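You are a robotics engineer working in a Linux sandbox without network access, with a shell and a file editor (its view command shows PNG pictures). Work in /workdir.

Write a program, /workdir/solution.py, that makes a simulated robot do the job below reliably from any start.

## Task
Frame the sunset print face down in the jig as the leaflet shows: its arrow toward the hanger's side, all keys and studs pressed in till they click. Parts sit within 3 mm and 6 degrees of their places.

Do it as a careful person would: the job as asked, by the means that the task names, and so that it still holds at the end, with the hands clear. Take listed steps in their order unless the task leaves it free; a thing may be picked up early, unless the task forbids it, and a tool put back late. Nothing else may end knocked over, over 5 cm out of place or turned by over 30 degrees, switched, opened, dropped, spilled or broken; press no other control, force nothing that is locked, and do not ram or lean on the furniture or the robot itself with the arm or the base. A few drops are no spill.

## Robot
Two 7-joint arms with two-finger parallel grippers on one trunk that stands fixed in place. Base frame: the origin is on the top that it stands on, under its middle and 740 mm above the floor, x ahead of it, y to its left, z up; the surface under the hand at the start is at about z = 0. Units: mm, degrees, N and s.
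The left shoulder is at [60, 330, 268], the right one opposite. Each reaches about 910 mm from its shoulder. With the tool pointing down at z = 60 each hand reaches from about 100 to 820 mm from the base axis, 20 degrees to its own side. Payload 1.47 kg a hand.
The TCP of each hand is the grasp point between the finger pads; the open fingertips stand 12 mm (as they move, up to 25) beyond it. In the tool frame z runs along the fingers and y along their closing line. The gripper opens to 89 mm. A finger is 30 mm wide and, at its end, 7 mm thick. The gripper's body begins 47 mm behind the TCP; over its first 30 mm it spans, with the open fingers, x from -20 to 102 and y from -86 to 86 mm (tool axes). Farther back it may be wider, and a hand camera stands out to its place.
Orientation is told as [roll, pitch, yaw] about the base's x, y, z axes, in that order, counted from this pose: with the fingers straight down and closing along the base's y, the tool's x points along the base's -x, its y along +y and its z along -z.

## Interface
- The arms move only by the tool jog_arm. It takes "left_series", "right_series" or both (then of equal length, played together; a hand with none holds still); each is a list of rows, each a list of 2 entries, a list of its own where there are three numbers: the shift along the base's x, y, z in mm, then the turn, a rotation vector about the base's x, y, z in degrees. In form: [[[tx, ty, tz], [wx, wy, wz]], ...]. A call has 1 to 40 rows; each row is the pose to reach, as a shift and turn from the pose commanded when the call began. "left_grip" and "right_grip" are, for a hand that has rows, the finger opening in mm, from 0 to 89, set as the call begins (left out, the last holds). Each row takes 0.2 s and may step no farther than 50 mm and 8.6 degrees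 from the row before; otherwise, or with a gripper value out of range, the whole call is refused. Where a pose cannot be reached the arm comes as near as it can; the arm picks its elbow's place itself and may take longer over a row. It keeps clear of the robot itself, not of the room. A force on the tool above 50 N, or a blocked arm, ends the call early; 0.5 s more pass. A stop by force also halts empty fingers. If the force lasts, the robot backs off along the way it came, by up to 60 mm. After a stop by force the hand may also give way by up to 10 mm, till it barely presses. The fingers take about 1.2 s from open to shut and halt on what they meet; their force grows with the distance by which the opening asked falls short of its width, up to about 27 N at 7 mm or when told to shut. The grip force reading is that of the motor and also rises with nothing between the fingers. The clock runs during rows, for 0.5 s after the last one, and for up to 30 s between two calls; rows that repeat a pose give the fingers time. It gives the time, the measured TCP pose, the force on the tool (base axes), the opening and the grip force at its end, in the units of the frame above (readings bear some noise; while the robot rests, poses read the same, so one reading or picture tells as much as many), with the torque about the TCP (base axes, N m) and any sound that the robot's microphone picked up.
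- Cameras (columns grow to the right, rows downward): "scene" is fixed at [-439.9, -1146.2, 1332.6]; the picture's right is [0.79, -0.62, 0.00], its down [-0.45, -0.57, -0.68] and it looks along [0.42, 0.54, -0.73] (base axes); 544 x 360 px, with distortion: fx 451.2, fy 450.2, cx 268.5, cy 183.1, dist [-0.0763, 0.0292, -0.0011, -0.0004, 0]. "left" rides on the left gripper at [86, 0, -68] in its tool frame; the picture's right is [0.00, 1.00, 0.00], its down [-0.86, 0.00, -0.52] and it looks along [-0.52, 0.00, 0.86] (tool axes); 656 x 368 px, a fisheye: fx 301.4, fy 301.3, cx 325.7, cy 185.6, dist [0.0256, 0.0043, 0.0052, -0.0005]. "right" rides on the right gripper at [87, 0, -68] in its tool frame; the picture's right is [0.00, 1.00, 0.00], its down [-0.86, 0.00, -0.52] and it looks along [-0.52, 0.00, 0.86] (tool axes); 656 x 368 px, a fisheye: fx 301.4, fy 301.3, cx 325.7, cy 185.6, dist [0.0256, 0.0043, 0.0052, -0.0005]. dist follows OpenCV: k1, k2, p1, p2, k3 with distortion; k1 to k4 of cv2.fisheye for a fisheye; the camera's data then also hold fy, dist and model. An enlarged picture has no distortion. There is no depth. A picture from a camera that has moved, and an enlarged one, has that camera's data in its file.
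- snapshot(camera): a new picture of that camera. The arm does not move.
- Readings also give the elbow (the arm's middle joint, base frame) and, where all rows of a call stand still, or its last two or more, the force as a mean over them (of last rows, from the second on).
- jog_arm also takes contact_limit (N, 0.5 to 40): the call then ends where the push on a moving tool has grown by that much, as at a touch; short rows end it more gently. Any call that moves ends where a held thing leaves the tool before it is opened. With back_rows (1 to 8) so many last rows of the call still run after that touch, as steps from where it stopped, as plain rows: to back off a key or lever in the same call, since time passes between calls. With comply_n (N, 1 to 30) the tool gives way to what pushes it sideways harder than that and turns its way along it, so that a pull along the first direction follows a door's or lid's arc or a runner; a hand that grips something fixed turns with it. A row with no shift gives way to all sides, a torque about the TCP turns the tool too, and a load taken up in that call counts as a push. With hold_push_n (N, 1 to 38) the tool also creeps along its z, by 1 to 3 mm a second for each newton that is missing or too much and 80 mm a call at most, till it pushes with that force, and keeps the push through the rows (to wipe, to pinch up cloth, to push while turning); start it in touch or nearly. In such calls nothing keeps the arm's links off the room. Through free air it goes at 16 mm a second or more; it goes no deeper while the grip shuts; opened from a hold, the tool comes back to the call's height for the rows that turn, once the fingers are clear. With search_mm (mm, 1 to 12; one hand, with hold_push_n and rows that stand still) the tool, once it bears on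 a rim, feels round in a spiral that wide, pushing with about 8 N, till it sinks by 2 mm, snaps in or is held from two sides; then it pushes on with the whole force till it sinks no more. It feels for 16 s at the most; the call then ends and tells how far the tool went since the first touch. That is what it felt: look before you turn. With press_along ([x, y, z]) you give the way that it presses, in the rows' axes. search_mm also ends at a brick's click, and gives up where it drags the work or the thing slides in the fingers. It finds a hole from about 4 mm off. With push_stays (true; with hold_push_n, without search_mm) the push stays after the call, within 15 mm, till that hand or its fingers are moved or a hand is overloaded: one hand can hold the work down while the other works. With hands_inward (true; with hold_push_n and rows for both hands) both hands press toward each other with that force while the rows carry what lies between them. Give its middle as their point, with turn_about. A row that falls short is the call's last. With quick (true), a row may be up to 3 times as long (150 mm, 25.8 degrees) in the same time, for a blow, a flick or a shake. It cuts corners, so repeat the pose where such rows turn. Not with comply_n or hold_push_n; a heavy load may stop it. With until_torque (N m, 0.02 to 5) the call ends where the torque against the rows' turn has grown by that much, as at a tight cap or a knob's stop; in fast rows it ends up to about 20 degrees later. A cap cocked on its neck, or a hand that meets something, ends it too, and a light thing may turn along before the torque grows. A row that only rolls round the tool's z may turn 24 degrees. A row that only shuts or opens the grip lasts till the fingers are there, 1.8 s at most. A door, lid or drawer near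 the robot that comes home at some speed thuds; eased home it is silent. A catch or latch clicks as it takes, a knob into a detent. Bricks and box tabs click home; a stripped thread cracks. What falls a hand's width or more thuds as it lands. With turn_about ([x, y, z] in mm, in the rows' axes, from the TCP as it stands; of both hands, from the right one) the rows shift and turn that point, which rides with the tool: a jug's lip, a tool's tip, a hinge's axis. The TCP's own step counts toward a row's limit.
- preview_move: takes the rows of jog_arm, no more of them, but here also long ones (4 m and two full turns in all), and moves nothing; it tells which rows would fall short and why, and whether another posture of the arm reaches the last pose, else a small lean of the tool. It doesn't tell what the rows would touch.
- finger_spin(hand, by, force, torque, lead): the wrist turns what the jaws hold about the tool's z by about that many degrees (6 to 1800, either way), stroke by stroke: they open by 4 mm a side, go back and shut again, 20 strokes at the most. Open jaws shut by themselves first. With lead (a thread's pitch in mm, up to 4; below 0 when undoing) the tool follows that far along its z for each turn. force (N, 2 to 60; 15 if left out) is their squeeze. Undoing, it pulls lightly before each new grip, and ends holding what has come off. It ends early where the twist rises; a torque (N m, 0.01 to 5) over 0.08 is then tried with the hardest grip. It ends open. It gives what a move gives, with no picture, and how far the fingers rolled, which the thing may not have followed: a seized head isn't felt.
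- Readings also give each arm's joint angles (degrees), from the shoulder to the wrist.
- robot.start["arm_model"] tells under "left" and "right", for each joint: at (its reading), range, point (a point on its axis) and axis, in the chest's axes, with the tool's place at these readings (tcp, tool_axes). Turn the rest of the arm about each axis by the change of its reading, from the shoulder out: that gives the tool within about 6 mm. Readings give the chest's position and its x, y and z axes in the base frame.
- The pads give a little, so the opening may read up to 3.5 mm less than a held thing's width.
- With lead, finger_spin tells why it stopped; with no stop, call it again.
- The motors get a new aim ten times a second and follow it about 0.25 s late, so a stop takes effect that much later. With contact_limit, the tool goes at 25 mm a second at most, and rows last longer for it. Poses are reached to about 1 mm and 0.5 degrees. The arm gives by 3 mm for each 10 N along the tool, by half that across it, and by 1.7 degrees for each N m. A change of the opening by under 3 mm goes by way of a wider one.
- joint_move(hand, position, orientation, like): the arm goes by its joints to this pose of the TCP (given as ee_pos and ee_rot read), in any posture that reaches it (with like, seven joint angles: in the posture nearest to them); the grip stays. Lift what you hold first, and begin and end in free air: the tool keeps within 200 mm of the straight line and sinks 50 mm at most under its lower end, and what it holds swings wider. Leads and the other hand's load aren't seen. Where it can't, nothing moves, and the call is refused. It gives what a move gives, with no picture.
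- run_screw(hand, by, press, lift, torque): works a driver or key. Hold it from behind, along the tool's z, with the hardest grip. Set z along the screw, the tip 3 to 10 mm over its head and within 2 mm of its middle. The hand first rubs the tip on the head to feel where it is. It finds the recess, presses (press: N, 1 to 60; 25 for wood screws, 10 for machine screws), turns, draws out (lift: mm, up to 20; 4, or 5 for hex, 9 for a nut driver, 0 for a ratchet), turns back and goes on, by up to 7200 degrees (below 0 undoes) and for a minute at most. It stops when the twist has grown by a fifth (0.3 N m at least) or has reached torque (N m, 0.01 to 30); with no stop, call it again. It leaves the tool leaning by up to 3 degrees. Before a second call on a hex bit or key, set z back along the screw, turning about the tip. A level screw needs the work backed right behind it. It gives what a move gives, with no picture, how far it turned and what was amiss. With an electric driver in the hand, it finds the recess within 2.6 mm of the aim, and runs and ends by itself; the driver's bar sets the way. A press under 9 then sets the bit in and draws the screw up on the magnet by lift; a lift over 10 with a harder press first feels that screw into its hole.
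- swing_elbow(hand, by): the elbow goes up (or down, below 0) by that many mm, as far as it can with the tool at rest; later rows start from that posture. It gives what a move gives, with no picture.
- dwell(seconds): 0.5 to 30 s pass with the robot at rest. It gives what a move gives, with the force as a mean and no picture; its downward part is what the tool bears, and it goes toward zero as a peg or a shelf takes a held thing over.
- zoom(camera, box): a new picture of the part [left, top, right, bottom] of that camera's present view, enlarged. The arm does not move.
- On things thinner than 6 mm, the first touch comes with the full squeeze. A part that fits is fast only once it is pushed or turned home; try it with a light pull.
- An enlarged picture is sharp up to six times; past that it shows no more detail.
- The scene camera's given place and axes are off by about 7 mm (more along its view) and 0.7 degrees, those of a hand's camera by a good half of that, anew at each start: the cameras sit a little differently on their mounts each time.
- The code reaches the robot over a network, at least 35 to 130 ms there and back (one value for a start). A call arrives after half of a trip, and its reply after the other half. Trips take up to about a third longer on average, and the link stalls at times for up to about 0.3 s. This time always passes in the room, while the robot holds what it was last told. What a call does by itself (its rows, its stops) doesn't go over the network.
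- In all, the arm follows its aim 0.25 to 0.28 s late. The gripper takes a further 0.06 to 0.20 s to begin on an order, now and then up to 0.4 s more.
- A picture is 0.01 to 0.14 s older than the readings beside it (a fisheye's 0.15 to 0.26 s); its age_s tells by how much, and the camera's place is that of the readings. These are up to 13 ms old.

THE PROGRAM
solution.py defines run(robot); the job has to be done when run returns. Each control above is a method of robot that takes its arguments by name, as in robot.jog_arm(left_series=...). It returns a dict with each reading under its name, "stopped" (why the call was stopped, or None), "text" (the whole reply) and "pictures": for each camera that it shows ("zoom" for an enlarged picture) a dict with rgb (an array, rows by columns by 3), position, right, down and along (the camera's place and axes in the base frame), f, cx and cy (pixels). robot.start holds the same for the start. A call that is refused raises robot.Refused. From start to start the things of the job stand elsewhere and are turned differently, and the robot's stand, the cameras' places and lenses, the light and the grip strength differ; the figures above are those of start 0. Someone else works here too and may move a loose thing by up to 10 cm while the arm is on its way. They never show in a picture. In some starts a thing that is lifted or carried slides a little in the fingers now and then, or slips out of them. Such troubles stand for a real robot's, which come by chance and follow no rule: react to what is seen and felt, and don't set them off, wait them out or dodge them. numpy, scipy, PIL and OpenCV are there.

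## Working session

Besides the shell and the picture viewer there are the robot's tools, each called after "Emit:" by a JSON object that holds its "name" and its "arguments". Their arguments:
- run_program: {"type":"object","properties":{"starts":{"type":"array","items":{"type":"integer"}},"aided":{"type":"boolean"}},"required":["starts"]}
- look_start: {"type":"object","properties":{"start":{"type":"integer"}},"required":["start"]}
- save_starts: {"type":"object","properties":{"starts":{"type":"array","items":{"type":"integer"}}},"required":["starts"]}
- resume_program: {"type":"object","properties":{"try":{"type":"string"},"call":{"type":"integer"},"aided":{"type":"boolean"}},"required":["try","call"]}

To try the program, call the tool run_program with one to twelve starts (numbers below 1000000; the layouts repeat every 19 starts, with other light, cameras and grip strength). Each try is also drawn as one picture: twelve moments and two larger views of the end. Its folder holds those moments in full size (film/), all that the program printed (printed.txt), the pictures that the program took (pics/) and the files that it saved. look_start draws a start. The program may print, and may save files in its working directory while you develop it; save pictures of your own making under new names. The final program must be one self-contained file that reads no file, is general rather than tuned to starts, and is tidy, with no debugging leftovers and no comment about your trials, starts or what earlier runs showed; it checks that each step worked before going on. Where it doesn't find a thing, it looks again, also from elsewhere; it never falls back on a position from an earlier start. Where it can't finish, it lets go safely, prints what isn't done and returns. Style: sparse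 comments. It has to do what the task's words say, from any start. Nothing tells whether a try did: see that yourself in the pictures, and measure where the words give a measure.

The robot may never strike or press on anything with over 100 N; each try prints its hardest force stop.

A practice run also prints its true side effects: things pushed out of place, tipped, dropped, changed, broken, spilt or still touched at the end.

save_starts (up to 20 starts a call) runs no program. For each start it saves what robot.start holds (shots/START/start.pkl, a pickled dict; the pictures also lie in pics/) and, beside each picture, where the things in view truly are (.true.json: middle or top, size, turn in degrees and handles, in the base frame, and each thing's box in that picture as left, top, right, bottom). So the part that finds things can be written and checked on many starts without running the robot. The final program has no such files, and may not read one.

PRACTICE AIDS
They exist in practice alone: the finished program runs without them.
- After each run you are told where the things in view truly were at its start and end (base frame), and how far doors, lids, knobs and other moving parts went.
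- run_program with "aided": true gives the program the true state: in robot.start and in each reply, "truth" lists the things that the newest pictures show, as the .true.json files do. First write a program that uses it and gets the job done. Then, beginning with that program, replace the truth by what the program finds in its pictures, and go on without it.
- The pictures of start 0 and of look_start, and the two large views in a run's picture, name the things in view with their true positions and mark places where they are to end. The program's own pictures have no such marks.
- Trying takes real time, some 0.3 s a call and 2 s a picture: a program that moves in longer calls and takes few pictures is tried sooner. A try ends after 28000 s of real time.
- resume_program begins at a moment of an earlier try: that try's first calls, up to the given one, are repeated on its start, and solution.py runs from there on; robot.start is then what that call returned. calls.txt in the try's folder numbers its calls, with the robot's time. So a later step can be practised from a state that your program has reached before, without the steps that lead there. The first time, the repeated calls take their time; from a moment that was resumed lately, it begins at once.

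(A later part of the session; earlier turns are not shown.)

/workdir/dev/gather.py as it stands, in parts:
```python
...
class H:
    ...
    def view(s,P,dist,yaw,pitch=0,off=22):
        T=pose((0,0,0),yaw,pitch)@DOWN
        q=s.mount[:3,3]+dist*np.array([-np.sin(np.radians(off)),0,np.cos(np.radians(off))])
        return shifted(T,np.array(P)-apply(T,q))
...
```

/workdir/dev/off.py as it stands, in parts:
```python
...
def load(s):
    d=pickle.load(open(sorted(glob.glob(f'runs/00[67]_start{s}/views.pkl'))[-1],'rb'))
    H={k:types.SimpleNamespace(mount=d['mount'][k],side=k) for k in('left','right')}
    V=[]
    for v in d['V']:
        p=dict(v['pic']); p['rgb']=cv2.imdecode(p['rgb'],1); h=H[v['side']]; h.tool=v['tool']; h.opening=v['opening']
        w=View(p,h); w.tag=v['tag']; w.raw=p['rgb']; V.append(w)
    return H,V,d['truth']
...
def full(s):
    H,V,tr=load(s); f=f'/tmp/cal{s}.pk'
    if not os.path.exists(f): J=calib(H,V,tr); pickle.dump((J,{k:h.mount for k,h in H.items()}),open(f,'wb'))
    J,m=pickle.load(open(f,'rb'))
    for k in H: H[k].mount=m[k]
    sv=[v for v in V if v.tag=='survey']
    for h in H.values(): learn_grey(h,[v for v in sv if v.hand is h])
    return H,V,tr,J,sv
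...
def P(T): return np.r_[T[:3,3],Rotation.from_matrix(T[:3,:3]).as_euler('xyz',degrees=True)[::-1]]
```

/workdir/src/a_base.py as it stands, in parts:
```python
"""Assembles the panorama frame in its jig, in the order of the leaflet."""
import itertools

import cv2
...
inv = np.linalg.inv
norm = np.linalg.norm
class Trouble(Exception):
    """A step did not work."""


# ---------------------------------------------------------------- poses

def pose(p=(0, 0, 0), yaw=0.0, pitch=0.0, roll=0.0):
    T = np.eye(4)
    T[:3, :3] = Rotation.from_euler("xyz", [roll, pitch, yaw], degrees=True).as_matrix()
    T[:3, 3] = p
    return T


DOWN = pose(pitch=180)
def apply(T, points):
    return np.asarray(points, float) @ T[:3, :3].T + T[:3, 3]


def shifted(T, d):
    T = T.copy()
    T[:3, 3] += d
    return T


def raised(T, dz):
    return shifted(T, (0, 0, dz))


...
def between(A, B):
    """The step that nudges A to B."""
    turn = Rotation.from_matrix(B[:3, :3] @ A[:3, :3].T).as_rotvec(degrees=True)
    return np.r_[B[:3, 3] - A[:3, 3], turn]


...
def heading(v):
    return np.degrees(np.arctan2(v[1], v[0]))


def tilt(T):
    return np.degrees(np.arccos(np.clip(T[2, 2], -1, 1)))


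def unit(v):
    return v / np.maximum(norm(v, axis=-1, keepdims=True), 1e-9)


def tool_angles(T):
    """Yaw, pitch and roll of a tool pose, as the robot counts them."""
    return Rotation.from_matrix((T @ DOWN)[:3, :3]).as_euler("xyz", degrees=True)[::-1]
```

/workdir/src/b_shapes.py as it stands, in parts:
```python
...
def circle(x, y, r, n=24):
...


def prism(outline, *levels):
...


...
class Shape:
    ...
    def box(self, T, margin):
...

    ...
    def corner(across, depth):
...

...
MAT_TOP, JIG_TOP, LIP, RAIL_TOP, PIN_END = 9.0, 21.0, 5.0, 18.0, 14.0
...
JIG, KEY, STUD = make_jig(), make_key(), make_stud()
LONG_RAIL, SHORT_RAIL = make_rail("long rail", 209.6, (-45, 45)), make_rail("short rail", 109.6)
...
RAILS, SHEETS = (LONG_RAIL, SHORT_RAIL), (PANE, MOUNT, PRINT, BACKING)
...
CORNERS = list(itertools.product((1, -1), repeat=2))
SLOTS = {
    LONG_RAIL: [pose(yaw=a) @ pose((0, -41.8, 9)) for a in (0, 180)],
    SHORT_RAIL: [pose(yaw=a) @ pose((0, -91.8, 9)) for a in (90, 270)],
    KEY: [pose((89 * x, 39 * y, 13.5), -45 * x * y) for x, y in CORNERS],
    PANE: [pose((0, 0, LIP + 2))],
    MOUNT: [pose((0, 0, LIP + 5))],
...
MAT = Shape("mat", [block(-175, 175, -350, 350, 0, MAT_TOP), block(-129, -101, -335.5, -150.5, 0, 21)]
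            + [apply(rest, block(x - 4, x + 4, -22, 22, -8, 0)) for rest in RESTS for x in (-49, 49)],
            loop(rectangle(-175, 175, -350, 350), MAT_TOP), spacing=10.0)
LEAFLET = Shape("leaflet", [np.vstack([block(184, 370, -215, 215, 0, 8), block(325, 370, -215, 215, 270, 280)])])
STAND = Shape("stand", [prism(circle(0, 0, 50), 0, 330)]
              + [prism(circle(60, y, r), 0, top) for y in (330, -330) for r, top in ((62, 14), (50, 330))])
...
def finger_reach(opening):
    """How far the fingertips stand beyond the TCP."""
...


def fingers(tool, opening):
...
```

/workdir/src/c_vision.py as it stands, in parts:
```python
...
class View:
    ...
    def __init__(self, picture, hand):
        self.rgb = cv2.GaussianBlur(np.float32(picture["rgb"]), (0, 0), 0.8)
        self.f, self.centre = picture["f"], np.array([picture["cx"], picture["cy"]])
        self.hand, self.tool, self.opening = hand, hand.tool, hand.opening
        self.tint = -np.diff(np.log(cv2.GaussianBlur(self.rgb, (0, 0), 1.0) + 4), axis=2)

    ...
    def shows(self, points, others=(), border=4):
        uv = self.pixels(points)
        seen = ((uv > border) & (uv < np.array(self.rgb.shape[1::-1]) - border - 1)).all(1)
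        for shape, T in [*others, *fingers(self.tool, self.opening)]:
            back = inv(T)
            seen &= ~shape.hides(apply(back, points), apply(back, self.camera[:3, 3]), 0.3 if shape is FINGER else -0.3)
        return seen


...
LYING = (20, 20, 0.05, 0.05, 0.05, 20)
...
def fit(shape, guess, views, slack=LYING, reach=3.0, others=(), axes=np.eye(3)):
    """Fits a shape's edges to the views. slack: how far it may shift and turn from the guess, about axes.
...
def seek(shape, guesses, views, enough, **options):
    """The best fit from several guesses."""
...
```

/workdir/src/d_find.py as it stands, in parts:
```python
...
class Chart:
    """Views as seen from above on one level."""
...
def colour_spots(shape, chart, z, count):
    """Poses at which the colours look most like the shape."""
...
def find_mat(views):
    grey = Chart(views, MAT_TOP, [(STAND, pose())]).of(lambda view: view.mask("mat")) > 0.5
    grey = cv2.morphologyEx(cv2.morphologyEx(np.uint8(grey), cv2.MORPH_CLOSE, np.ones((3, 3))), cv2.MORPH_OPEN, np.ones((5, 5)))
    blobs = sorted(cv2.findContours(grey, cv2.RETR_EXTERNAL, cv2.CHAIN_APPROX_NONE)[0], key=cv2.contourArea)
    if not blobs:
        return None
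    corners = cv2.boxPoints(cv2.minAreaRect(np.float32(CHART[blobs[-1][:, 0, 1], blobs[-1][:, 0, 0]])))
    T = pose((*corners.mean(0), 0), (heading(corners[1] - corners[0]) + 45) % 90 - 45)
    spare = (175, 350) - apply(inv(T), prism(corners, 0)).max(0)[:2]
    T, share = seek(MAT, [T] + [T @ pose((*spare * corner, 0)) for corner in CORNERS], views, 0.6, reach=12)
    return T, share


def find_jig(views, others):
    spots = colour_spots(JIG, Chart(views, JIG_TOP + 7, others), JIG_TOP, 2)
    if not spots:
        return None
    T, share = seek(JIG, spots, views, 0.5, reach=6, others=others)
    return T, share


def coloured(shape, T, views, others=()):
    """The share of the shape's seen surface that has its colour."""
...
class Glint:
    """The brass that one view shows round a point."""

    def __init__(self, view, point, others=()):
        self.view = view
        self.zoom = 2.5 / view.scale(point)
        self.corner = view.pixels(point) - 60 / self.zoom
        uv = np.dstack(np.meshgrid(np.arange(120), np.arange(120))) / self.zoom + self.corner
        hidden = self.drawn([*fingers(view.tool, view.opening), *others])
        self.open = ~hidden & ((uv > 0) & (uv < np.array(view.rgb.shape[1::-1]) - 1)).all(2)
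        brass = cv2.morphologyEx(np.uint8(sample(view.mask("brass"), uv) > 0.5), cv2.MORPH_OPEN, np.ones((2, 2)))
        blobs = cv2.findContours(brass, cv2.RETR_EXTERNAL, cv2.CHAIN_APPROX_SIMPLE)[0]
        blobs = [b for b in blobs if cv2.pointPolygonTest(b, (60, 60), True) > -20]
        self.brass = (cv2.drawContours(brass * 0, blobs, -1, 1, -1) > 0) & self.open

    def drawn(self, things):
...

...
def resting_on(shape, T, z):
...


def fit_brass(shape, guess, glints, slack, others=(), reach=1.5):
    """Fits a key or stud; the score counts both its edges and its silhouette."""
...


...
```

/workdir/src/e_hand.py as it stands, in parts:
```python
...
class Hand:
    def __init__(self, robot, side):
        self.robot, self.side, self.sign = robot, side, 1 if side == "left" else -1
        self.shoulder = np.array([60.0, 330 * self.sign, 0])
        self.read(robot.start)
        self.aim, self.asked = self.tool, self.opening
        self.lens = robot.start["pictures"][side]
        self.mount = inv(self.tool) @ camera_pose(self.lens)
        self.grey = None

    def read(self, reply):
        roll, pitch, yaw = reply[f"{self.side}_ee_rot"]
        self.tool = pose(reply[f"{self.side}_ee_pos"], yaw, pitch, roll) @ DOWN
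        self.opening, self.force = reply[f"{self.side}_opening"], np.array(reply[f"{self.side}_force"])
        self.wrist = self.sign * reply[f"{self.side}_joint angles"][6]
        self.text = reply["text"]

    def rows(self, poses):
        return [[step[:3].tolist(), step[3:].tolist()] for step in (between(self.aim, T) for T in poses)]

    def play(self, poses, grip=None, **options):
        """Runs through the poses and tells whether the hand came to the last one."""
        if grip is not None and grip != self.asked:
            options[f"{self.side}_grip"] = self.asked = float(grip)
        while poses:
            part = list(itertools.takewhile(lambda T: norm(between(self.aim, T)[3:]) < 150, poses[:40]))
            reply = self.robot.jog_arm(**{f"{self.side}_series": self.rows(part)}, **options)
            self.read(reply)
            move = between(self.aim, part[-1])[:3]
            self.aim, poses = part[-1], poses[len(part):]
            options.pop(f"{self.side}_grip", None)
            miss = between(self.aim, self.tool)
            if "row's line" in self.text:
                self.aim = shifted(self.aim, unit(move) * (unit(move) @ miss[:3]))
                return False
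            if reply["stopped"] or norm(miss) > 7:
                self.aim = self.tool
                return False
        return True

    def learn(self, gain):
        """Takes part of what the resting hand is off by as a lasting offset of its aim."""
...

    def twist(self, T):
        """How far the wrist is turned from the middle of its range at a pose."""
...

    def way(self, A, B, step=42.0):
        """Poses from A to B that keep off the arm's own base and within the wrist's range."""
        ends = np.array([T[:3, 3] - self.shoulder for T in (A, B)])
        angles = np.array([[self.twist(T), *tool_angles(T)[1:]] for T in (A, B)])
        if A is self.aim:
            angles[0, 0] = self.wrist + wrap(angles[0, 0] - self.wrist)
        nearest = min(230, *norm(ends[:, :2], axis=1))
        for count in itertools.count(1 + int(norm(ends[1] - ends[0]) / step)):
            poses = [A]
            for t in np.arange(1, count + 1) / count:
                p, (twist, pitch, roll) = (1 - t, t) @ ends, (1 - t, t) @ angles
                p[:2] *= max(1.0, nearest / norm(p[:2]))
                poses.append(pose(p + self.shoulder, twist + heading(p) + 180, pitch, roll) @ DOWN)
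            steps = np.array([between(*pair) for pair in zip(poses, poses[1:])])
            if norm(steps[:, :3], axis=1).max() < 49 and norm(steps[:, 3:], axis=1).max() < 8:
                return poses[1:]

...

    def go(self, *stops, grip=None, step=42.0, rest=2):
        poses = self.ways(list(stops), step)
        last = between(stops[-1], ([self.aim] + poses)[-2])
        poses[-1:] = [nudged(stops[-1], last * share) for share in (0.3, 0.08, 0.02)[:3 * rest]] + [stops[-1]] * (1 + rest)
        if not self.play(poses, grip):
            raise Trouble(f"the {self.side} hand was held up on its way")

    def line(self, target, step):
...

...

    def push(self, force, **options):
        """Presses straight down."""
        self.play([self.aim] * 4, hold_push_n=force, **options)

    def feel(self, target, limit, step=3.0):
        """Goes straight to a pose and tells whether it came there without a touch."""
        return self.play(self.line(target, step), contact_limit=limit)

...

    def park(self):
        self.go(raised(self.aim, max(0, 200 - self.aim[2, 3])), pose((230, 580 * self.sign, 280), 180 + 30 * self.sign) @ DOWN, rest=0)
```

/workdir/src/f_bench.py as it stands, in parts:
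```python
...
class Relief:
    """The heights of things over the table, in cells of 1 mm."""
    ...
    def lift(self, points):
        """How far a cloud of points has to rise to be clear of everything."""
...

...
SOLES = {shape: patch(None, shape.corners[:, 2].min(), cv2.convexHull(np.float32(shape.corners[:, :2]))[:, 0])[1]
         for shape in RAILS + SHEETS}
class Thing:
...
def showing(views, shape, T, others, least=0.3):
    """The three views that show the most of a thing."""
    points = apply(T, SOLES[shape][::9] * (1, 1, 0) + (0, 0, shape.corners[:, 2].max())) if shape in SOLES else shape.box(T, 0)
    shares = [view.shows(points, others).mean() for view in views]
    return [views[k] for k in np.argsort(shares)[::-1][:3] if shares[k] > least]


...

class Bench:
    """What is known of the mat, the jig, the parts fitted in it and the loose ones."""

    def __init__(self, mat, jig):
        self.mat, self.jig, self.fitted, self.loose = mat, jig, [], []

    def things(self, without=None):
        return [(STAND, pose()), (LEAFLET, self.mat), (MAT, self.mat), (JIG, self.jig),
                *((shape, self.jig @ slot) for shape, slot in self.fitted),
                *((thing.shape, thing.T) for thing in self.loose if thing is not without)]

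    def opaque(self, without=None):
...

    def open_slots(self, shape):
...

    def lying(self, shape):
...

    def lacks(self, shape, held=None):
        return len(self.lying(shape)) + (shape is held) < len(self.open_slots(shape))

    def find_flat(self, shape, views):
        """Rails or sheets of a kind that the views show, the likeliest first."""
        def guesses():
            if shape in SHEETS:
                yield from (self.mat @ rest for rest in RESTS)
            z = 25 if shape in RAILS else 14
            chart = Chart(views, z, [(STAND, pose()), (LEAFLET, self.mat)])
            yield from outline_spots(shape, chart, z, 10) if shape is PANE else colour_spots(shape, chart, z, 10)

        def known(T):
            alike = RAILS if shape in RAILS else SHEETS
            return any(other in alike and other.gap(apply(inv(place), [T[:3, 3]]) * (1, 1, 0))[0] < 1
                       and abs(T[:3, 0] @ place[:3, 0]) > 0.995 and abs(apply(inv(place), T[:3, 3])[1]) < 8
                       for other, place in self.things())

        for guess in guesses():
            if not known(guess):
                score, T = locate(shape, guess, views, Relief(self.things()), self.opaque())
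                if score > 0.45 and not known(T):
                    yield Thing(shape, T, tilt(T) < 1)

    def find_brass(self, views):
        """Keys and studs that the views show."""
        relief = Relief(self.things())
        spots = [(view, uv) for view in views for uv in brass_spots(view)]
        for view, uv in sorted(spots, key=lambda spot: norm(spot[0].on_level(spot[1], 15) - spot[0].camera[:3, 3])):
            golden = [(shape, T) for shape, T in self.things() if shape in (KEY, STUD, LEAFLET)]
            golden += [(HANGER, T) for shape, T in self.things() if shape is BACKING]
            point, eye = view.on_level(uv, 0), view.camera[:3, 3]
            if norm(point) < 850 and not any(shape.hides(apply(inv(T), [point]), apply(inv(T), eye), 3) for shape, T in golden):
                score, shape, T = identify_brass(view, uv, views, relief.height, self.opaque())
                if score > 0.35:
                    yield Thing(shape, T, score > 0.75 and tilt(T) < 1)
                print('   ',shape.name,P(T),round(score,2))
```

View /tmp/a.png

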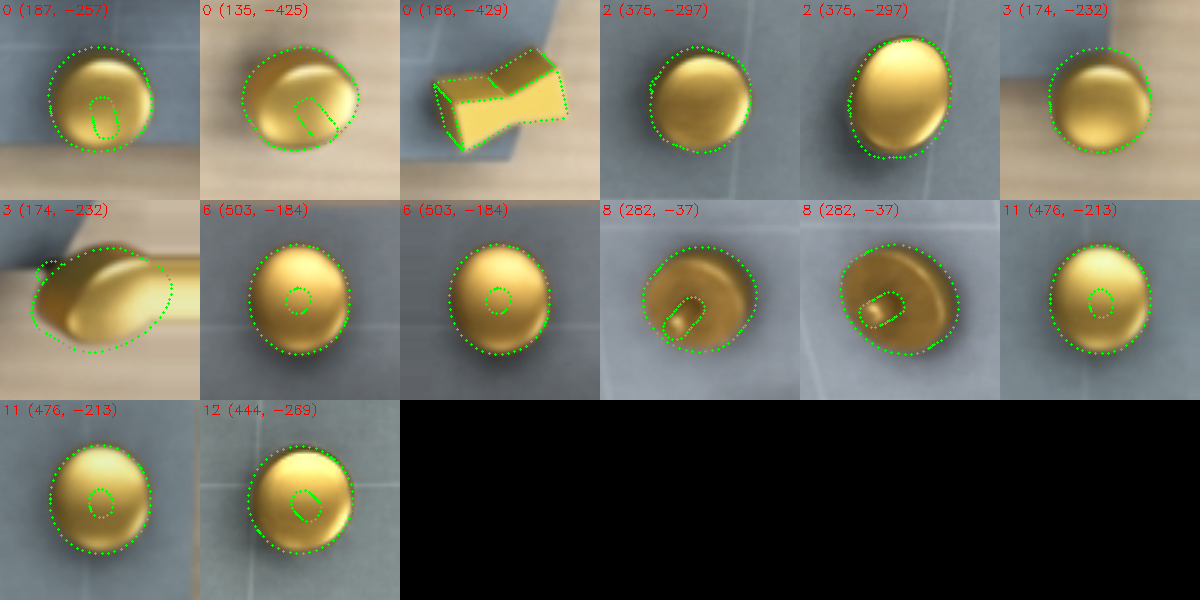

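```bash
cd /workdir && python3 - <<'EOF'
p='/workdir/src/a_base.py'; s=open(p).read()
s=s.replace("import itertools\n","import functools\nimport itertools\nfrom collections import namedtuple\n")
s=s.replace('''    """A step did not work."""
''','''    """A step did not work."""


class Slip(Trouble):
    """The part has left the fingers."""
''')
open(p,'w').write(s)

p='/workdir/src/c_vision.py'; s=open(p).read()
s=s.replace("self.hand, self.tool, self.opening = hand, hand.tool, hand.opening","self.hand, self.tool, self.blockers = hand, hand.tool, fingers(hand.tool, hand.opening)")
s=s.replace("[*others, *fingers(self.tool, self.opening)]","[*others, *self.blockers]")
open(p,'w').write(s)
p='/workdir/src/d_find.py'; s=open(p).read()
s=s.replace("def __init__(self, view, point, others=()):","def __init__(self, view, point):")
s=s.replace('''        hidden = self.drawn([*fingers(view.tool, view.opening), *others])
        self.open = ~hidden &''','''        self.open = ~self.drawn(view.blockers) &''')
s=s.replace('''    if not blobs:
        return None
''','''    if not blobs:
        raise Trouble("the mat was not seen")
''').replace('''    T, share = seek(MAT, [T] + [T @ pose((*spare * corner, 0)) for corner in CORNERS], views, 0.6, reach=12)
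    return T, share
''','''    T, share = seek(MAT, [T] + [T @ pose((*spare * corner, 0)) for corner in CORNERS], views, 0.6, reach=12)
    if share < 0.2:
        raise Trouble("the mat was not seen")
    return T
''').replace('''    spots = colour_spots(JIG, Chart(views, JIG_TOP + 7, others), JIG_TOP, 2)
    if not spots:
        return None
    T, share = seek(JIG, spots, views, 0.5, reach=6, others=others)
    return T, share
''','''    for guess in colour_spots(JIG, Chart(views, JIG_TOP + 7, others), JIG_TOP, 3):
        T, share = fit(JIG, guess, views, reach=6, others=others)
        if share > 0.2 and coloured(JIG, T, views) > 0.5:
            return T
    raise Trouble("the jig was not seen")
''')
open(p,'w').write(s)

p='/workdir/src/f_bench.py'; s=open(p).read()
a=s.index("class Bench:"); b=s.index("    def things(")
s=s[:a]+'''def recheck(thing, views, others):
    """Score and pose of a thing that should still lie as it did."""
    slack = (*LYING[:5], 0.05) if thing.shape is STUD and abs(thing.T[2, 2]) > 0.99 else LYING
    if thing.shape in SOLES:
        T, share = fit(thing.shape, thing.T, views, slack, others=others)
        return share * min(1.0, coloured(thing.shape, T, views, others) / 0.6), T
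    score, _, T = fit_brass(thing.shape, thing.T, [Glint(view, thing.place) for view in views], slack, others, 2.5)
    return score, T


class Bench:
    """What is known of the mat, the jig, the parts fitted in it and the loose ones."""

    def __init__(self, views):
        self.mat, self.fitted, self.loose = find_mat(views), [], []
        self.jig = self.mat @ pose(yaw=-90)
        self.find_jig(views)

'''+s[b:]
s=s.replace('''    def things(self, without=None):
        return [(STAND, pose()), (LEAFLET, self.mat), (MAT''','''    def tall(self):
        return [(STAND, pose()), (LEAFLET, self.mat)]

    def things(self, without=None):
        return [*self.tall(), (MAT''')
s=s.replace("Chart(views, z, [(STAND, pose()), (LEAFLET, self.mat)])","Chart(views, z, self.tall())")
s=s.replace('''    def lacks(self, shape, held=None):
        return len(self.lying(shape)) + (shape is held) < len(self.open_slots(shape))
''','''    def find_jig(self, views):
        T = find_jig(views, self.tall())
        self.jig = T if T[:3, 0] @ self.jig[:3, 0] > 0 else T @ pose(yaw=180)
''')
s=s.replace("Thing(shape, T, score > 0.75 and tilt(T) < 1)","Thing(shape, T, tilt(T) < 1)").replace("                print('   ',shape.name,P(T),round(score,2))\n","")
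s+='''
    def review(self, views, held=None):
        """Forgets the loose parts that the views show to be gone, and looks for all that are missing."""
        for thing in list(self.loose):
            seen = showing(views, thing.shape, thing.T, self.opaque(thing), 0.7)
            if seen:
                score, T = recheck(thing, seen, self.opaque(thing))
                if score < 0.4 or norm(between(thing.T, T)[:3]) > 2:
                    self.loose.remove(thing)
        missing = {shape: len(self.open_slots(shape)) - len(self.lying(shape)) - (shape is held) for shape in SLOTS}
        count = len(self.loose)
        for shape in SHEETS[::-1] + RAILS:
            for thing in itertools.islice(self.find_flat(shape, views), max(0, missing[shape])):
                self.loose.append(thing)
        if max(missing[KEY], missing[STUD]) > 0:
            for thing in self.find_brass(views):
                self.loose.append(thing)
        return self.loose[count:]

    def free_spots(self, without):
        """The roomiest places on the mat."""
        relief = Relief(self.things(without))
        room = cv2.distanceTransform(np.uint8(abs(relief.sharp - MAT_TOP) < 1.5), cv2.DIST_L2, 5)
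        room = np.minimum(room, cv2.distanceTransform(np.uint8(relief.sharp < 60), cv2.DIST_L2, 5) / 3)
        spots = []
        for _ in range(3):
            i, j = np.unravel_index(room.argmax(), room.shape)
            spots.append((*(relief.CORNER + (i, j)), 0))
            cv2.circle(room, (int(j), int(i)), 60, 0, -1)
        return spots
'''
s=s.replace('''    points = apply(T, SOLES[shape][::9] * (1, 1, 0) + (0, 0, shape.corners[:, 2].max())) if shape in SOLES else shape.box(T, 0)
''','''    if shape in SOLES:
        points = apply(T, prism(SOLES[shape][::9, :2], shape.corners[:, 2].max()))
    else:
        points = T[:3, 3] + prism(circle(0, 0, 13, 8), 7)
''')
open(p,'w').write(s)

p='/workdir/src/e_hand.py'; s=open(p).read()
s=s.replace('''        self.read(robot.start)
''','''        self.clicked = False
        self.read(robot.start)
''')
s=s.replace('''        self.text = reply["text"]
''','''        self.text = reply["text"]
        self.clicked |= "heard" in self.text and ("snap" in self.text or "click" in self.text)
''')
s=s.replace('''        return [[step[:3].tolist(), step[3:].tolist()] for step in (between(self.aim, T) for T in poses)]
''','''        rows, turn = [], np.zeros(3)
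        for step in (between(self.aim, T) for T in poses):
            turn = min(step[3:], step[3:] - 360 * unit(step[3:]), key=lambda v, last=turn: norm(v - last))
            rows.append([step[:3].tolist(), turn.tolist()])
        return rows
''')
s=s.replace('''                self.aim = self.tool
                return False
''','''                self.aim = self.tool
                if "left the tool" in self.text:
                    raise Slip("a part slipped out of the fingers")
                return False
''')
s=s.replace('''        for count in itertools.count(1 + int(norm(ends[1] - ends[0]) / step)):''','''        for count in itertools.count(1 + int(max(norm(ends[1] - ends[0]) / step, norm(between(A, B)[3:]) / 8))):''')
s=s.replace('''    def way(self, A, B''','''    def strain(self, T):
        """How awkward a pose near the table is for this arm."""
        wrist = norm((apply(T, (0, 0, -247)) - self.shoulder)[:2])
        if not 165 < wrist < 800 or abs(self.twist(T)) > 168:
            return np.inf
        return max(0, 210 - wrist) / 12 + max(0, wrist - 560) / 60 + (self.twist(T) / 125) ** 4

    def way(self, A, B''')
s=s.replace('''    def go(self''','''    def reaches(self, stops):
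        legs = [self.way(*pair) for pair in zip([self.aim] + stops, stops)]
        poses = [T for leg in legs for T in leg[::-4][::-1]]
        try:
            reply = self.robot.preview_move(**{f"{self.side}_series": self.rows(poses)})
        except self.robot.Refused:
            return False
        return "fall short" not in reply["text"]

    def go(self''')
a=s.index("    def push("); b=s.index("    def feel(")
s=s[:a]+'''    def rise(self, height):
        self.play(self.line(raised(self.aim, 6), 4) + [raised(self.aim, z) for z in np.linspace(12, height, 3)] + [raised(self.aim, height)])
        if norm(between(self.aim, self.tool)) > 2.5:
            self.learn(1.0)

'''+s[b:]
a=s.index("    def park(")
s=s[:a].rstrip()+"\n\n\n"
open(p,'w').write(s)
EOF
printf '\n\n' >> src/f_bench.py
cat > src/g_plan.py <<'EOF'
# ---------------------------------------------------------------- planning grips and ways

# A way to take a part: headings of the closing line, the width between the pads, the gripped face (x0, x1, z0, z1),
# the share of it that a pad should cover, places along the part, and the shifts (x, z) of the pad's lowest corner.
Jaws = namedtuple("Jaws", "turns width face cover places shifts cost")
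# Where a part may be let go, from how far above at most, and the slot that this is for.
Goal = namedtuple("Goal", "T fall cost slot")
Plan = namedtuple("Plan", "cost hand grip width margin goal")


def grid(xs, zs):
    return np.array([(x, 0, z) for x in xs for z in zs], float)


ANYWHERE = grid(np.arange(-15, 16, 1.5), np.arange(-24, 7, 1.2))
JAWS = {
    LONG_RAIL: [Jaws((0, 180), 26, (-75, 75, -4, 9), 0.14, (0, 18, -18, 36, -36, 52, -52), grid([0], range(-1, 6)), 0)],
    SHORT_RAIL: [Jaws((0, 180), 26, (-28, 28, -4, 9), 0.37, (0, 9, -9, 22, -22), grid([0], range(-1, 6)), 0)],
    KEY: [Jaws((90, 270), 22, (-6, 6, -6.4, 6.4), 0.5, (0,), ANYWHERE, 0),
          Jaws((0, 180), 12.6, (-11, 11, -6.4, 6.4), 0.5, (0,), ANYWHERE, 1.5)],
    STUD: [Jaws(range(0, 360, 30), 21.6, (0, 0, -3.5, 3.5), 0.78, (0,), ANYWHERE, 0)],
    **{sheet: [Jaws((0, 180), 56.4, (-78, 78, sheet.corners[:, 2].min(), 0), 0.19, (0, 20, -20, 38, -38, 55, -55),
                    grid([0], np.arange(-10, 0, 0.25)), 0)] for sheet in SHEETS},
}


def cloud(x0, x1, y0, y1, z0, z1, step):
    """Points on the front and the two x sides of a block in the tool's frame."""
    axes = [np.linspace(a, b, 2 + int((b - a) / step)) for a, b in ((x0, x1), (y0, y1), (z0, z1))]
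    points = np.stack(np.meshgrid(*axes), -1).reshape(-1, 3)
    return points[np.isin(points[:, 0], (x0, x1)) | (points[:, 2] == z1)]


@functools.cache
def finger_cloud(width, margin):
    """The room that the fingers take as each closes by the margin on a width."""
    inner, outer = width / 2, width / 2 + margin
    side = np.vstack([cloud(-15, 15, inner, outer + 7, -38, 0, 4.5), cloud(-9, 9, outer + 10, outer + 13, -38, -12, 5)])
    return np.vstack([side, side * (1, -1, 1)]) + (0, 0, finger_reach(width))


@functools.cache
def hand_cloud(width, margin):
    outer, tip = width / 2 + margin, finger_reach(width)
    return np.vstack([finger_cloud(width, margin), cloud(-16, 16, -outer - 22, outer + 22, tip - 55, tip - 38, 9),
                      cloud(-22, 22, -outer - 45, outer + 45, -77, tip - 55, 10), cloud(20, 106, -34, 34, -105, -50, 10),
                      cloud(-45, 45, -52, 52, -170, -75, 12), cloud(-50, 50, -50, 50, -290, -170, 25)])


def leaning(T):
    """What a tool's lean costs; toward its camera it can lean least."""
    away, sideways = np.degrees(np.arcsin(np.clip(T[2, :2], -1, 1)))
    if T[2, 2] > 0 or not -30 < away < 66 or abs(sideways) > 36:
        return np.inf
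    return (tilt(T @ DOWN) / 15) ** 1.5


def grips(thing, relief):
    """For each attitude of the tool on a thing: the shifts from there at which the fingers have room."""
    for jaws in JAWS[thing.shape]:
        x0, x1, z0, z1 = jaws.face
        face = grid(np.linspace(x0, x1, 1 + int(x1 - x0) // 2), np.linspace(z0, z1, 15)[1::2])
        for turn, lean, place in itertools.product(jaws.turns, range(-180, 180, 9), jaws.places):
            attitude = pose((place, 0, 15 * abs(np.sin(np.radians(lean)))), pitch=lean) @ DOWN
            grip = pose(yaw=turn) @ attitude @ pose((0, 0, -finger_reach(jaws.width)))
            tool = thing.T @ grip
            if leaning(tool) == np.inf or (thing.shape in SOLES and abs(lean) > 36):
                continue
            shifts = jaws.shifts @ attitude[:3, :3]
            on_pad = apply(inv(attitude), face) - shifts[:, None]
            inside = np.minimum(15 - abs(on_pad[..., 0]), -on_pad[..., 2])
            cover = np.clip(inside / 4 + 0.5, 0, 1).mean(1) / jaws.cover
            costs = jaws.cost + leaning(tool) + 10 * np.maximum(0, 1 - cover) + 0.05 * abs(on_pad[..., 0].mean(1))
            firm = cover > (0.35 if thing.shape in SOLES else 0.6)
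            shifts, costs, margins = shifts[firm], costs[firm], np.array([8, 5, 2.5])
            lifts = np.array([relief.lift(apply(tool, finger_cloud(jaws.width, m) + shifts[:, None])) for m in margins])
            tight = np.where(lifts < 0.3, np.maximum(0, lifts + 1.5), np.inf) + [[0], [0.6], [2]]
            free = tight.min(0) < np.inf
            if free.any():
                yield grip, jaws.width, shifts[free], (costs + tight.min(0))[free], margins[tight.argmin(0)][free]


def slot_goals(shape, slots, jig):
    """Sheets go in with one end first."""
    goals = []
    for slot in slots:
        if shape in SHEETS:
            poses = [pose(yaw=turn) @ pose((78 * end, 0, RAIL_TOP - 3), pitch=8 * end) @ pose((-78 * end, 0, np.ptp(shape.corners[:, 2])))
                     for turn in ((0, 180) if shape in (PANE, MOUNT) else (0,)) for end in (1, -1)]
        elif shape is KEY:
            poses = [slot @ pose(yaw=turn, roll=roll) for turn in (0, 180) for roll in (0, 180)]
        else:
            poses = [slot @ pose(yaw=turn) for turn in (range(0, 360, 90) if shape is STUD else (0,))]
        goals += [Goal(jig @ T, 1.2 if shape in SHEETS else 3 if shape in RAILS else 7.8, 0, slot) for T in poses]
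    return goals


# Tilts about the closing line at which a part may be put down, and what each leaves to be done.
PUT_DOWN = {KEY: {0: 0, 15: 1.5, -15: 1.5, 180: 0, 165: 1.5, -165: 1.5, 90: 20, -90: 20},
            STUD: {51: 0, -51: 0, 35: 1, -35: 1, 90: 12, -90: 12, 180: 40}}


def mat_goals(shape, grip, spots, relief):
    goals = []
    for pitch, cost in PUT_DOWN.get(shape, {0: 0}).items():
        attitude = resting_on(shape, pose(pitch=pitch) @ pose(yaw=90 - heading(grip[:3, 1])), MAT_TOP)
        if leaning(attitude @ grip) < np.inf:
            for (rank, spot), yaw in itertools.product(enumerate(spots), range(0, 360, 45)):
                T = pose(spot, yaw) @ attitude
                if relief.lift(apply(T, SOLES.get(shape, shape.corners) * (1.05, 1.2, 1))) < 1:
                    goals.append(Goal(T, 9, cost + rank, None))
    return goals


def release_height(goal, grip, width, relief, shifts=np.zeros((1, 3))):
    """How far above a goal the fingers have room to open."""
    return np.maximum(0.3, relief.lift(apply(goal.T @ grip, finger_cloud(width, 4.5) + shifts[:, None])) + 0.8)


def placing_costs(goal, grip, width, relief, shifts=np.zeros((1, 3))):
    cost = goal.cost + (1.0 if goal.slot is None else 1.5) * leaning(goal.T @ grip)
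    if cost == np.inf:
        return np.full(len(shifts), cost)
    up = release_height(goal, grip, width, relief, shifts)
    return np.where(up < goal.fall, cost + 0.4 * up, np.inf)


def plans(thing, hands, relief, goals_for):
    """Ways to take a thing and to bring it to a goal, the easiest first."""
    found = []
    for attitude, width, shifts, costs, margins in grips(thing, relief):
        able = [hand for hand in hands if hand.strain(thing.T @ attitude) < np.inf]
        for goal in goals_for(attitude) if able else ():
            total = costs + placing_costs(goal, attitude, width, relief, shifts)
            k = total.argmin()
            grip = attitude @ pose(shifts[k])
            tools = thing.T @ grip, raised(goal.T, goal.fall) @ grip
            if total[k] < np.inf and all(relief.lift(apply(T, hand_cloud(width, m))) < 0.4 for T, m in zip(tools, (margins[k], 4.5))):
                found += [Plan(total[k] + sum(map(hand.strain, tools)) + 1.5 * hands.index(hand), hand, grip, width, margins[k], goal)
                          for hand in able]
    return sorted((plan for plan in found if plan.cost < np.inf), key=lambda plan: plan.cost)


def route(hand, A, B, relief, points):
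    """Stops from A to B on which the points, given in the tool's frame, pass over everything."""
    def pulled(T, by):
        inward = np.array([290 - T[0, 3], np.clip(T[1, 3], -200, 200) - T[1, 3], 0])
        return [shifted(T, unit(inward) * by)] if by else []

    def level_for(T):
        placed = apply(T, points)
        return T[2, 3] + max(relief.lift(placed), 30 - placed[:, 2].min()) + 13

    options = []
    for first, last in sorted(itertools.product((0, 70, 140), repeat=2), key=sum):
        stops = [A, *pulled(A, first), *pulled(B, last), B]
        poses = [A] + [T for pair in zip(stops, stops[1:]) for T in hand.way(*pair, 15)]
        level = max(map(level_for, poses))
        cramped = sum(hand.strain(T) == np.inf for T in poses)
        options.append((level + 0.2 * (first + last) + 20 * cramped, level, stops))
        if not cramped and level < max(level_for(A), level_for(B)) + 25:
            break
    _, level, stops = min(options, key=lambda option: option[0])
    return [raised(T, max(0, level - T[2, 3])) for T in stops] + [B]


def laden(shape, held, width):
    body = SOLES[shape][::3] if shape in SOLES else shape.corners
    return np.vstack([hand_cloud(width, 0), apply(held, body)])


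EOF
cat > /tmp/t2.py <<'EOF'
exec(open('dev/off.py').read())
import time
SH={s.name:s for s in SLOTS}
def fake(side):
    h=Hand.__new__(Hand); h.side=side; h.sign=1 if side=='left' else -1; h.shoulder=np.array([60.,330*h.sign,0]); h.aim=pose((400,0,100),180)@DOWN; h.wrist=0; return h
hands=[fake('right'),fake('left')]
for s in map(int,sys.argv[1:]):
    M,J,L=pickle.load(open(f'/tmp/bench{s}.pk','rb'))
    b=Bench.__new__(Bench); b.mat=M; b.jig=J if J[1,0]<0 else J@pose(yaw=180); b.fitted=[]; b.loose=[Thing(SH[n],T,u) for n,T,u in L]
    print(s); t00=time.time()
    for sh in SLOTS:
        for th in sorted(b.lying(sh),key=lambda t:(tilt(t.T)>1,norm(t.place-J[:3,3]))):
            t=time.time(); r=Relief(b.things(th)); g=slot_goals(sh,b.open_slots(sh)[:1 if sh in(KEY,STUD) else 2],b.jig)
            pl=plans(th,hands,r,lambda grip:g); d='slot'
            if not pl: sp=b.free_spots(th); pl=plans(th,hands,r,lambda grip:mat_goals(sh,grip,sp[:1],r)); d='MAT'
            if not pl: print('  NONE',sh.name,P(th.T))
            else:
                p=pl[0]; A,B=th.T@p.grip,p.goal.T@p.grip
                ro=route(p.hand,A,raised(B,22),r,laden(sh,inv(p.grip),p.width))
                if p.cost>4.5 or len(ro)>3 or s==3: print(f'  {sh.name:10}',P(th.T).round(0),d,len(pl),f'c{p.cost:.1f}',p.hand.side[0],'w',p.width,'m',p.margin,'tip',apply(p.grip,(0,0,finger_reach(p.width))).round(1),'pick',np.r_[p.hand.twist(A),tool_angles(A)[1:]].round(),'place',np.r_[p.hand.twist(B),tool_angles(B)[1:2]].round(),'up',release_height(p.goal,p.grip,p.width,r).round(1),len(ro),round(ro[0][2,3]),f'{time.time()-t:.1f}s')
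                if p.hand is not hands[0]: hands.reverse()
            b.loose.remove(th); b.fitted.append((sh,p.goal.slot if pl and d=='slot' else b.open_slots(sh)[0]))
    print('  total',round(time.time()-t00))
EOF
export OMP_NUM_THREADS=1; python3 /tmp/t2.py 0 2 3 4 5 > /tmp/o1 2>&1 & python3 /tmp/t2.py 6 8 9 11 12 17 > /tmp/o2 2>&1; wait; cat /tmp/o1 /tmp/o2 | sed 's/array//g; s/  */ /g; s/\. / /g; s/\.\]/]/g'
```

```text
0
 short rail [ 528 -437 12 -160 -11 -11] slot 54 c1.2 r w 26 m 8.0 tip [ 0 0 -1] pick [ 33 -11 -11] place [-44 0] up [0.3] 4 98 0.2s
 key [ 179 -299 15 55 0 0] slot 52 c5.8 l w 22 m 8.0 tip [-0 -1.5 -0 ] pick [44 -0 0] place [-77 0] up [5.3] 3 84 0.8s
 NONE key [ 186.39 -429.63 6.35 114.85 3.54 6.03]
 stud [ 187 -257 15 180 0 -180] MAT 1092 c24.7 l w 21.6 m 8.0 tip [-5.2 -3 -8.2] pick [49 63 0] place [-67 -27] up [2.6] 3 232 3.5s
 stud [ 135 -425 6 -180 0 -180] MAT 485 c26.5 r w 21.6 m 8.0 tip [-5.2 3 -8.2] pick [90 63 0] place [ -1 -27] up [2.6] 4 91 3.2s
 total 19
2
 key [ 108 -257 6 51 0 0] slot 7 c8.6 l w 12.6 m 8.0 tip [ 0 0 -0.1] pick [136 -9 -0] place [ 4 -9] up [7.7] 3 83 0.8s
 total 15
3
 long rail [270 115 18 -90 0 0] slot 448 c0.1 r w 26 m 8.0 tip [ 0 0 -1] pick [26 0 0] place [35 -0] up [0.3] 3 76 0.3s
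 long rail [205 115 18 -90 0 0] slot 213 c2.2 r w 26 m 8.0 tip [ 0 0 -1] pick [18 0 0] place [-139 0] up [0.3] 3 85 0.2s
 short rail [442 -77 18 -0 -0 0] slot 188 c0.1 r w 26 m 8.0 tip [ 0 0 -1] pick [-34 0 -0] place [-45 0] up [0.3] 3 85 0.2s
 short rail [ 437 -152 18 161 0 -0] slot 116 c1.5 r w 26 m 8.0 tip [ 0 0 -1] pick [-44 0 -0] place [-57 0] up [0.3] 3 85 0.2s
 key [117 13 6 160 -0 0] slot 21 c4.0 r w 12.6 m 8.0 tip [ 0 0 -0] pick [-100 -0 0] place [ 3 -0] up [5.3] 3 84 0.8s
 key [126 -86 6 58 0 0] slot 76 c2.7 r w 22 m 8.0 tip [ 0 0 -0] pick [-107 -0 0] place [-4 -0] up [5.3] 3 84 0.8s
 key [ 101 -143 6 113 0 0] slot 75 c3.8 l w 22 m 8.0 tip [ 0 0 -0] pick [-72 0 -0] place [63 -0] up [5.3] 3 84 0.8s
 key [ 248 -274 6 49 0 0] slot 127 c3.3 l w 22 m 8.0 tip [ 0 0 -0] pick [31 -0 0] place [-23 0] up [5.3] 3 84 0.8s
 pane [302 365 19 -90 -1 4] slot 624 c1.1 l w 56.4 m 8.0 tip [ 0 0 -4.8] pick [82 -1 4] place [-58 -8] up [0.3] 3 81 0.6s
 mount [478 365 20 -90 0 0] slot 352 c0.9 l w 56.4 m 8.0 tip [ 0 0 -5.7] pick [85 -9 0] place [-59 -1] up [0.3] 3 83 0.6s
 print [214 365 20 -90 0 0] slot 252 c4.1 r w 56.4 m 8.0 tip [ 0 0 -5.7] pick [13 9 0] place [38 1] up [0.3] 3 83 0.4s
 backing [390 365 21 -90 0 0] slot 298 c2.5 l w 56.4 m 8.0 tip [ 0 0 -6.4] pick [-95 -9 -0] place [-59 -1] up [0.3] 3 83 0.4s
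 stud [158 167 14 -0 -0 -0] slot 616 c1.6 r w 21.6 m 8.0 tip [ 0 0 -2.4] pick [-19 -0 0] place [14 -0] up [0.3] 3 89 2.2s
 stud [ 494 -222 14 -1 0 -0] slot 760 c0.1 r w 21.6 m 8.0 tip [ 0 0 -2.4] pick [15 -0 0] place [-22 0] up [0.3] 3 89 2.1s
 stud [ 296 -278 14 -4 0 -0] slot 724 c1.2 r w 21.6 m 8.0 tip [ 0 0 -2.4] pick [14 -0 0] place [-22 0] up [0.3] 3 89 3.2s
 stud [ 174 -232 23 2 -0 0] slot 487 c1.8 l w 21.6 m 8.0 tip [ 0 0 -2.4] pick [-10 -0 -0] place [28 0] up [0.3] 3 89 4.7s
 total 18
4
 key [ 162 -125 8 93 -2 -90] MAT 120 c11.6 r w 22 m 8.0 tip [-0 -9 -6.4] pick [-67 63 -4] place [-20 -12] up [0.3] 4 78 1.3s
 total 28
5
 key [537 -85 6 97 0 -0] slot 63 c3.9 l w 22 m 8.0 tip [-0 -6 -0] pick [47 0 0] place [77 -0] up [5.3] 4 84 0.8s
 total 26
6
 long rail [ 164 -222 15 91 -1 -27] slot 26 c6.7 l w 26 m 8.0 tip [52 0 -1] pick [ -9 -1 -27] place [-68 0] up [0.3] 3 87 0.2s
 stud [ 503 -185 15 -174 -0 180] MAT 1625 c25.3 l w 21.6 m 8.0 tip [-5.2 -3 -8.2] pick [25 63 0] place [104 -27] up [2.7] 3 79 3.6s
 total 18
8
 long rail [151 20 12 -87 0 19] slot 44 c7.5 l w 26 m 8.0 tip [-52 0 1.3] pick [-17 8 -19] place [125 9] up [0.3] 4 89 0.2s
 key [ 170 -242 13 67 -38 3] slot 3 c24.2 l w 12.6 m 8.0 tip [-12 0 11] pick [-30 25 3] place [69 63] up [7.7] 3 83 0.4s
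 stud [ 282 -37 15 176 0 -180] MAT 1771 c25.3 l w 21.6 m 8.0 tip [-5.2 -3 -8.2] pick [25 63 -0] place [104 -27] up [2.8] 4 79 4.0s
 total 17
9
 key [ 257 -299 8 127 -2 -84] MAT 14 c17.2 l w 22 m 5.0 tip [0 0 5.9] pick [-70 -12 2] place [-25 57] up [0.3] 3 79 0.7s
 print [165 315 20 -90 -0 0] slot 24 c4.9 r w 56.4 m 8.0 tip [55 0 -5.7] pick [10 9 0] place [42 1] up [0.3] 3 90 0.3s
 total 20
11
 NONE key [ 165.22 -204.39 11.24 -4.44 -45.57 85.12]
 stud [ 476 -213 15 179 -0 -180] MAT 1761 c25.5 l w 21.6 m 8.0 tip [-5.2 -3 -8.2] pick [22 63 0] place [104 -27] up [2.8] 3 79 5.6s
 total 29
12
 short rail [ 528 -253 14 -144 -10 -8] slot 42 c4.7 r w 26 m 8.0 tip [ 0 0 -1] pick [-153 10 8] place [-36 0] up [0.3] 3 98 0.1s
 stud [ 444 -269 15 -179 0 -180] MAT 1633 c24.8 r w 21.6 m 8.0 tip [-5.2 -3 -8.2] pick [-40 63 0] place [-15 -27] up [2.7] 3 79 6.4s
 total 29
17
 key [ 510 -188 6 58 -0 0] slot 94 c4.2 l w 22 m 8.0 tip [ 0 0 -0] pick [17 -0 -0] place [43 0] up [5.3] 4 86 1.4s
 total 26
```

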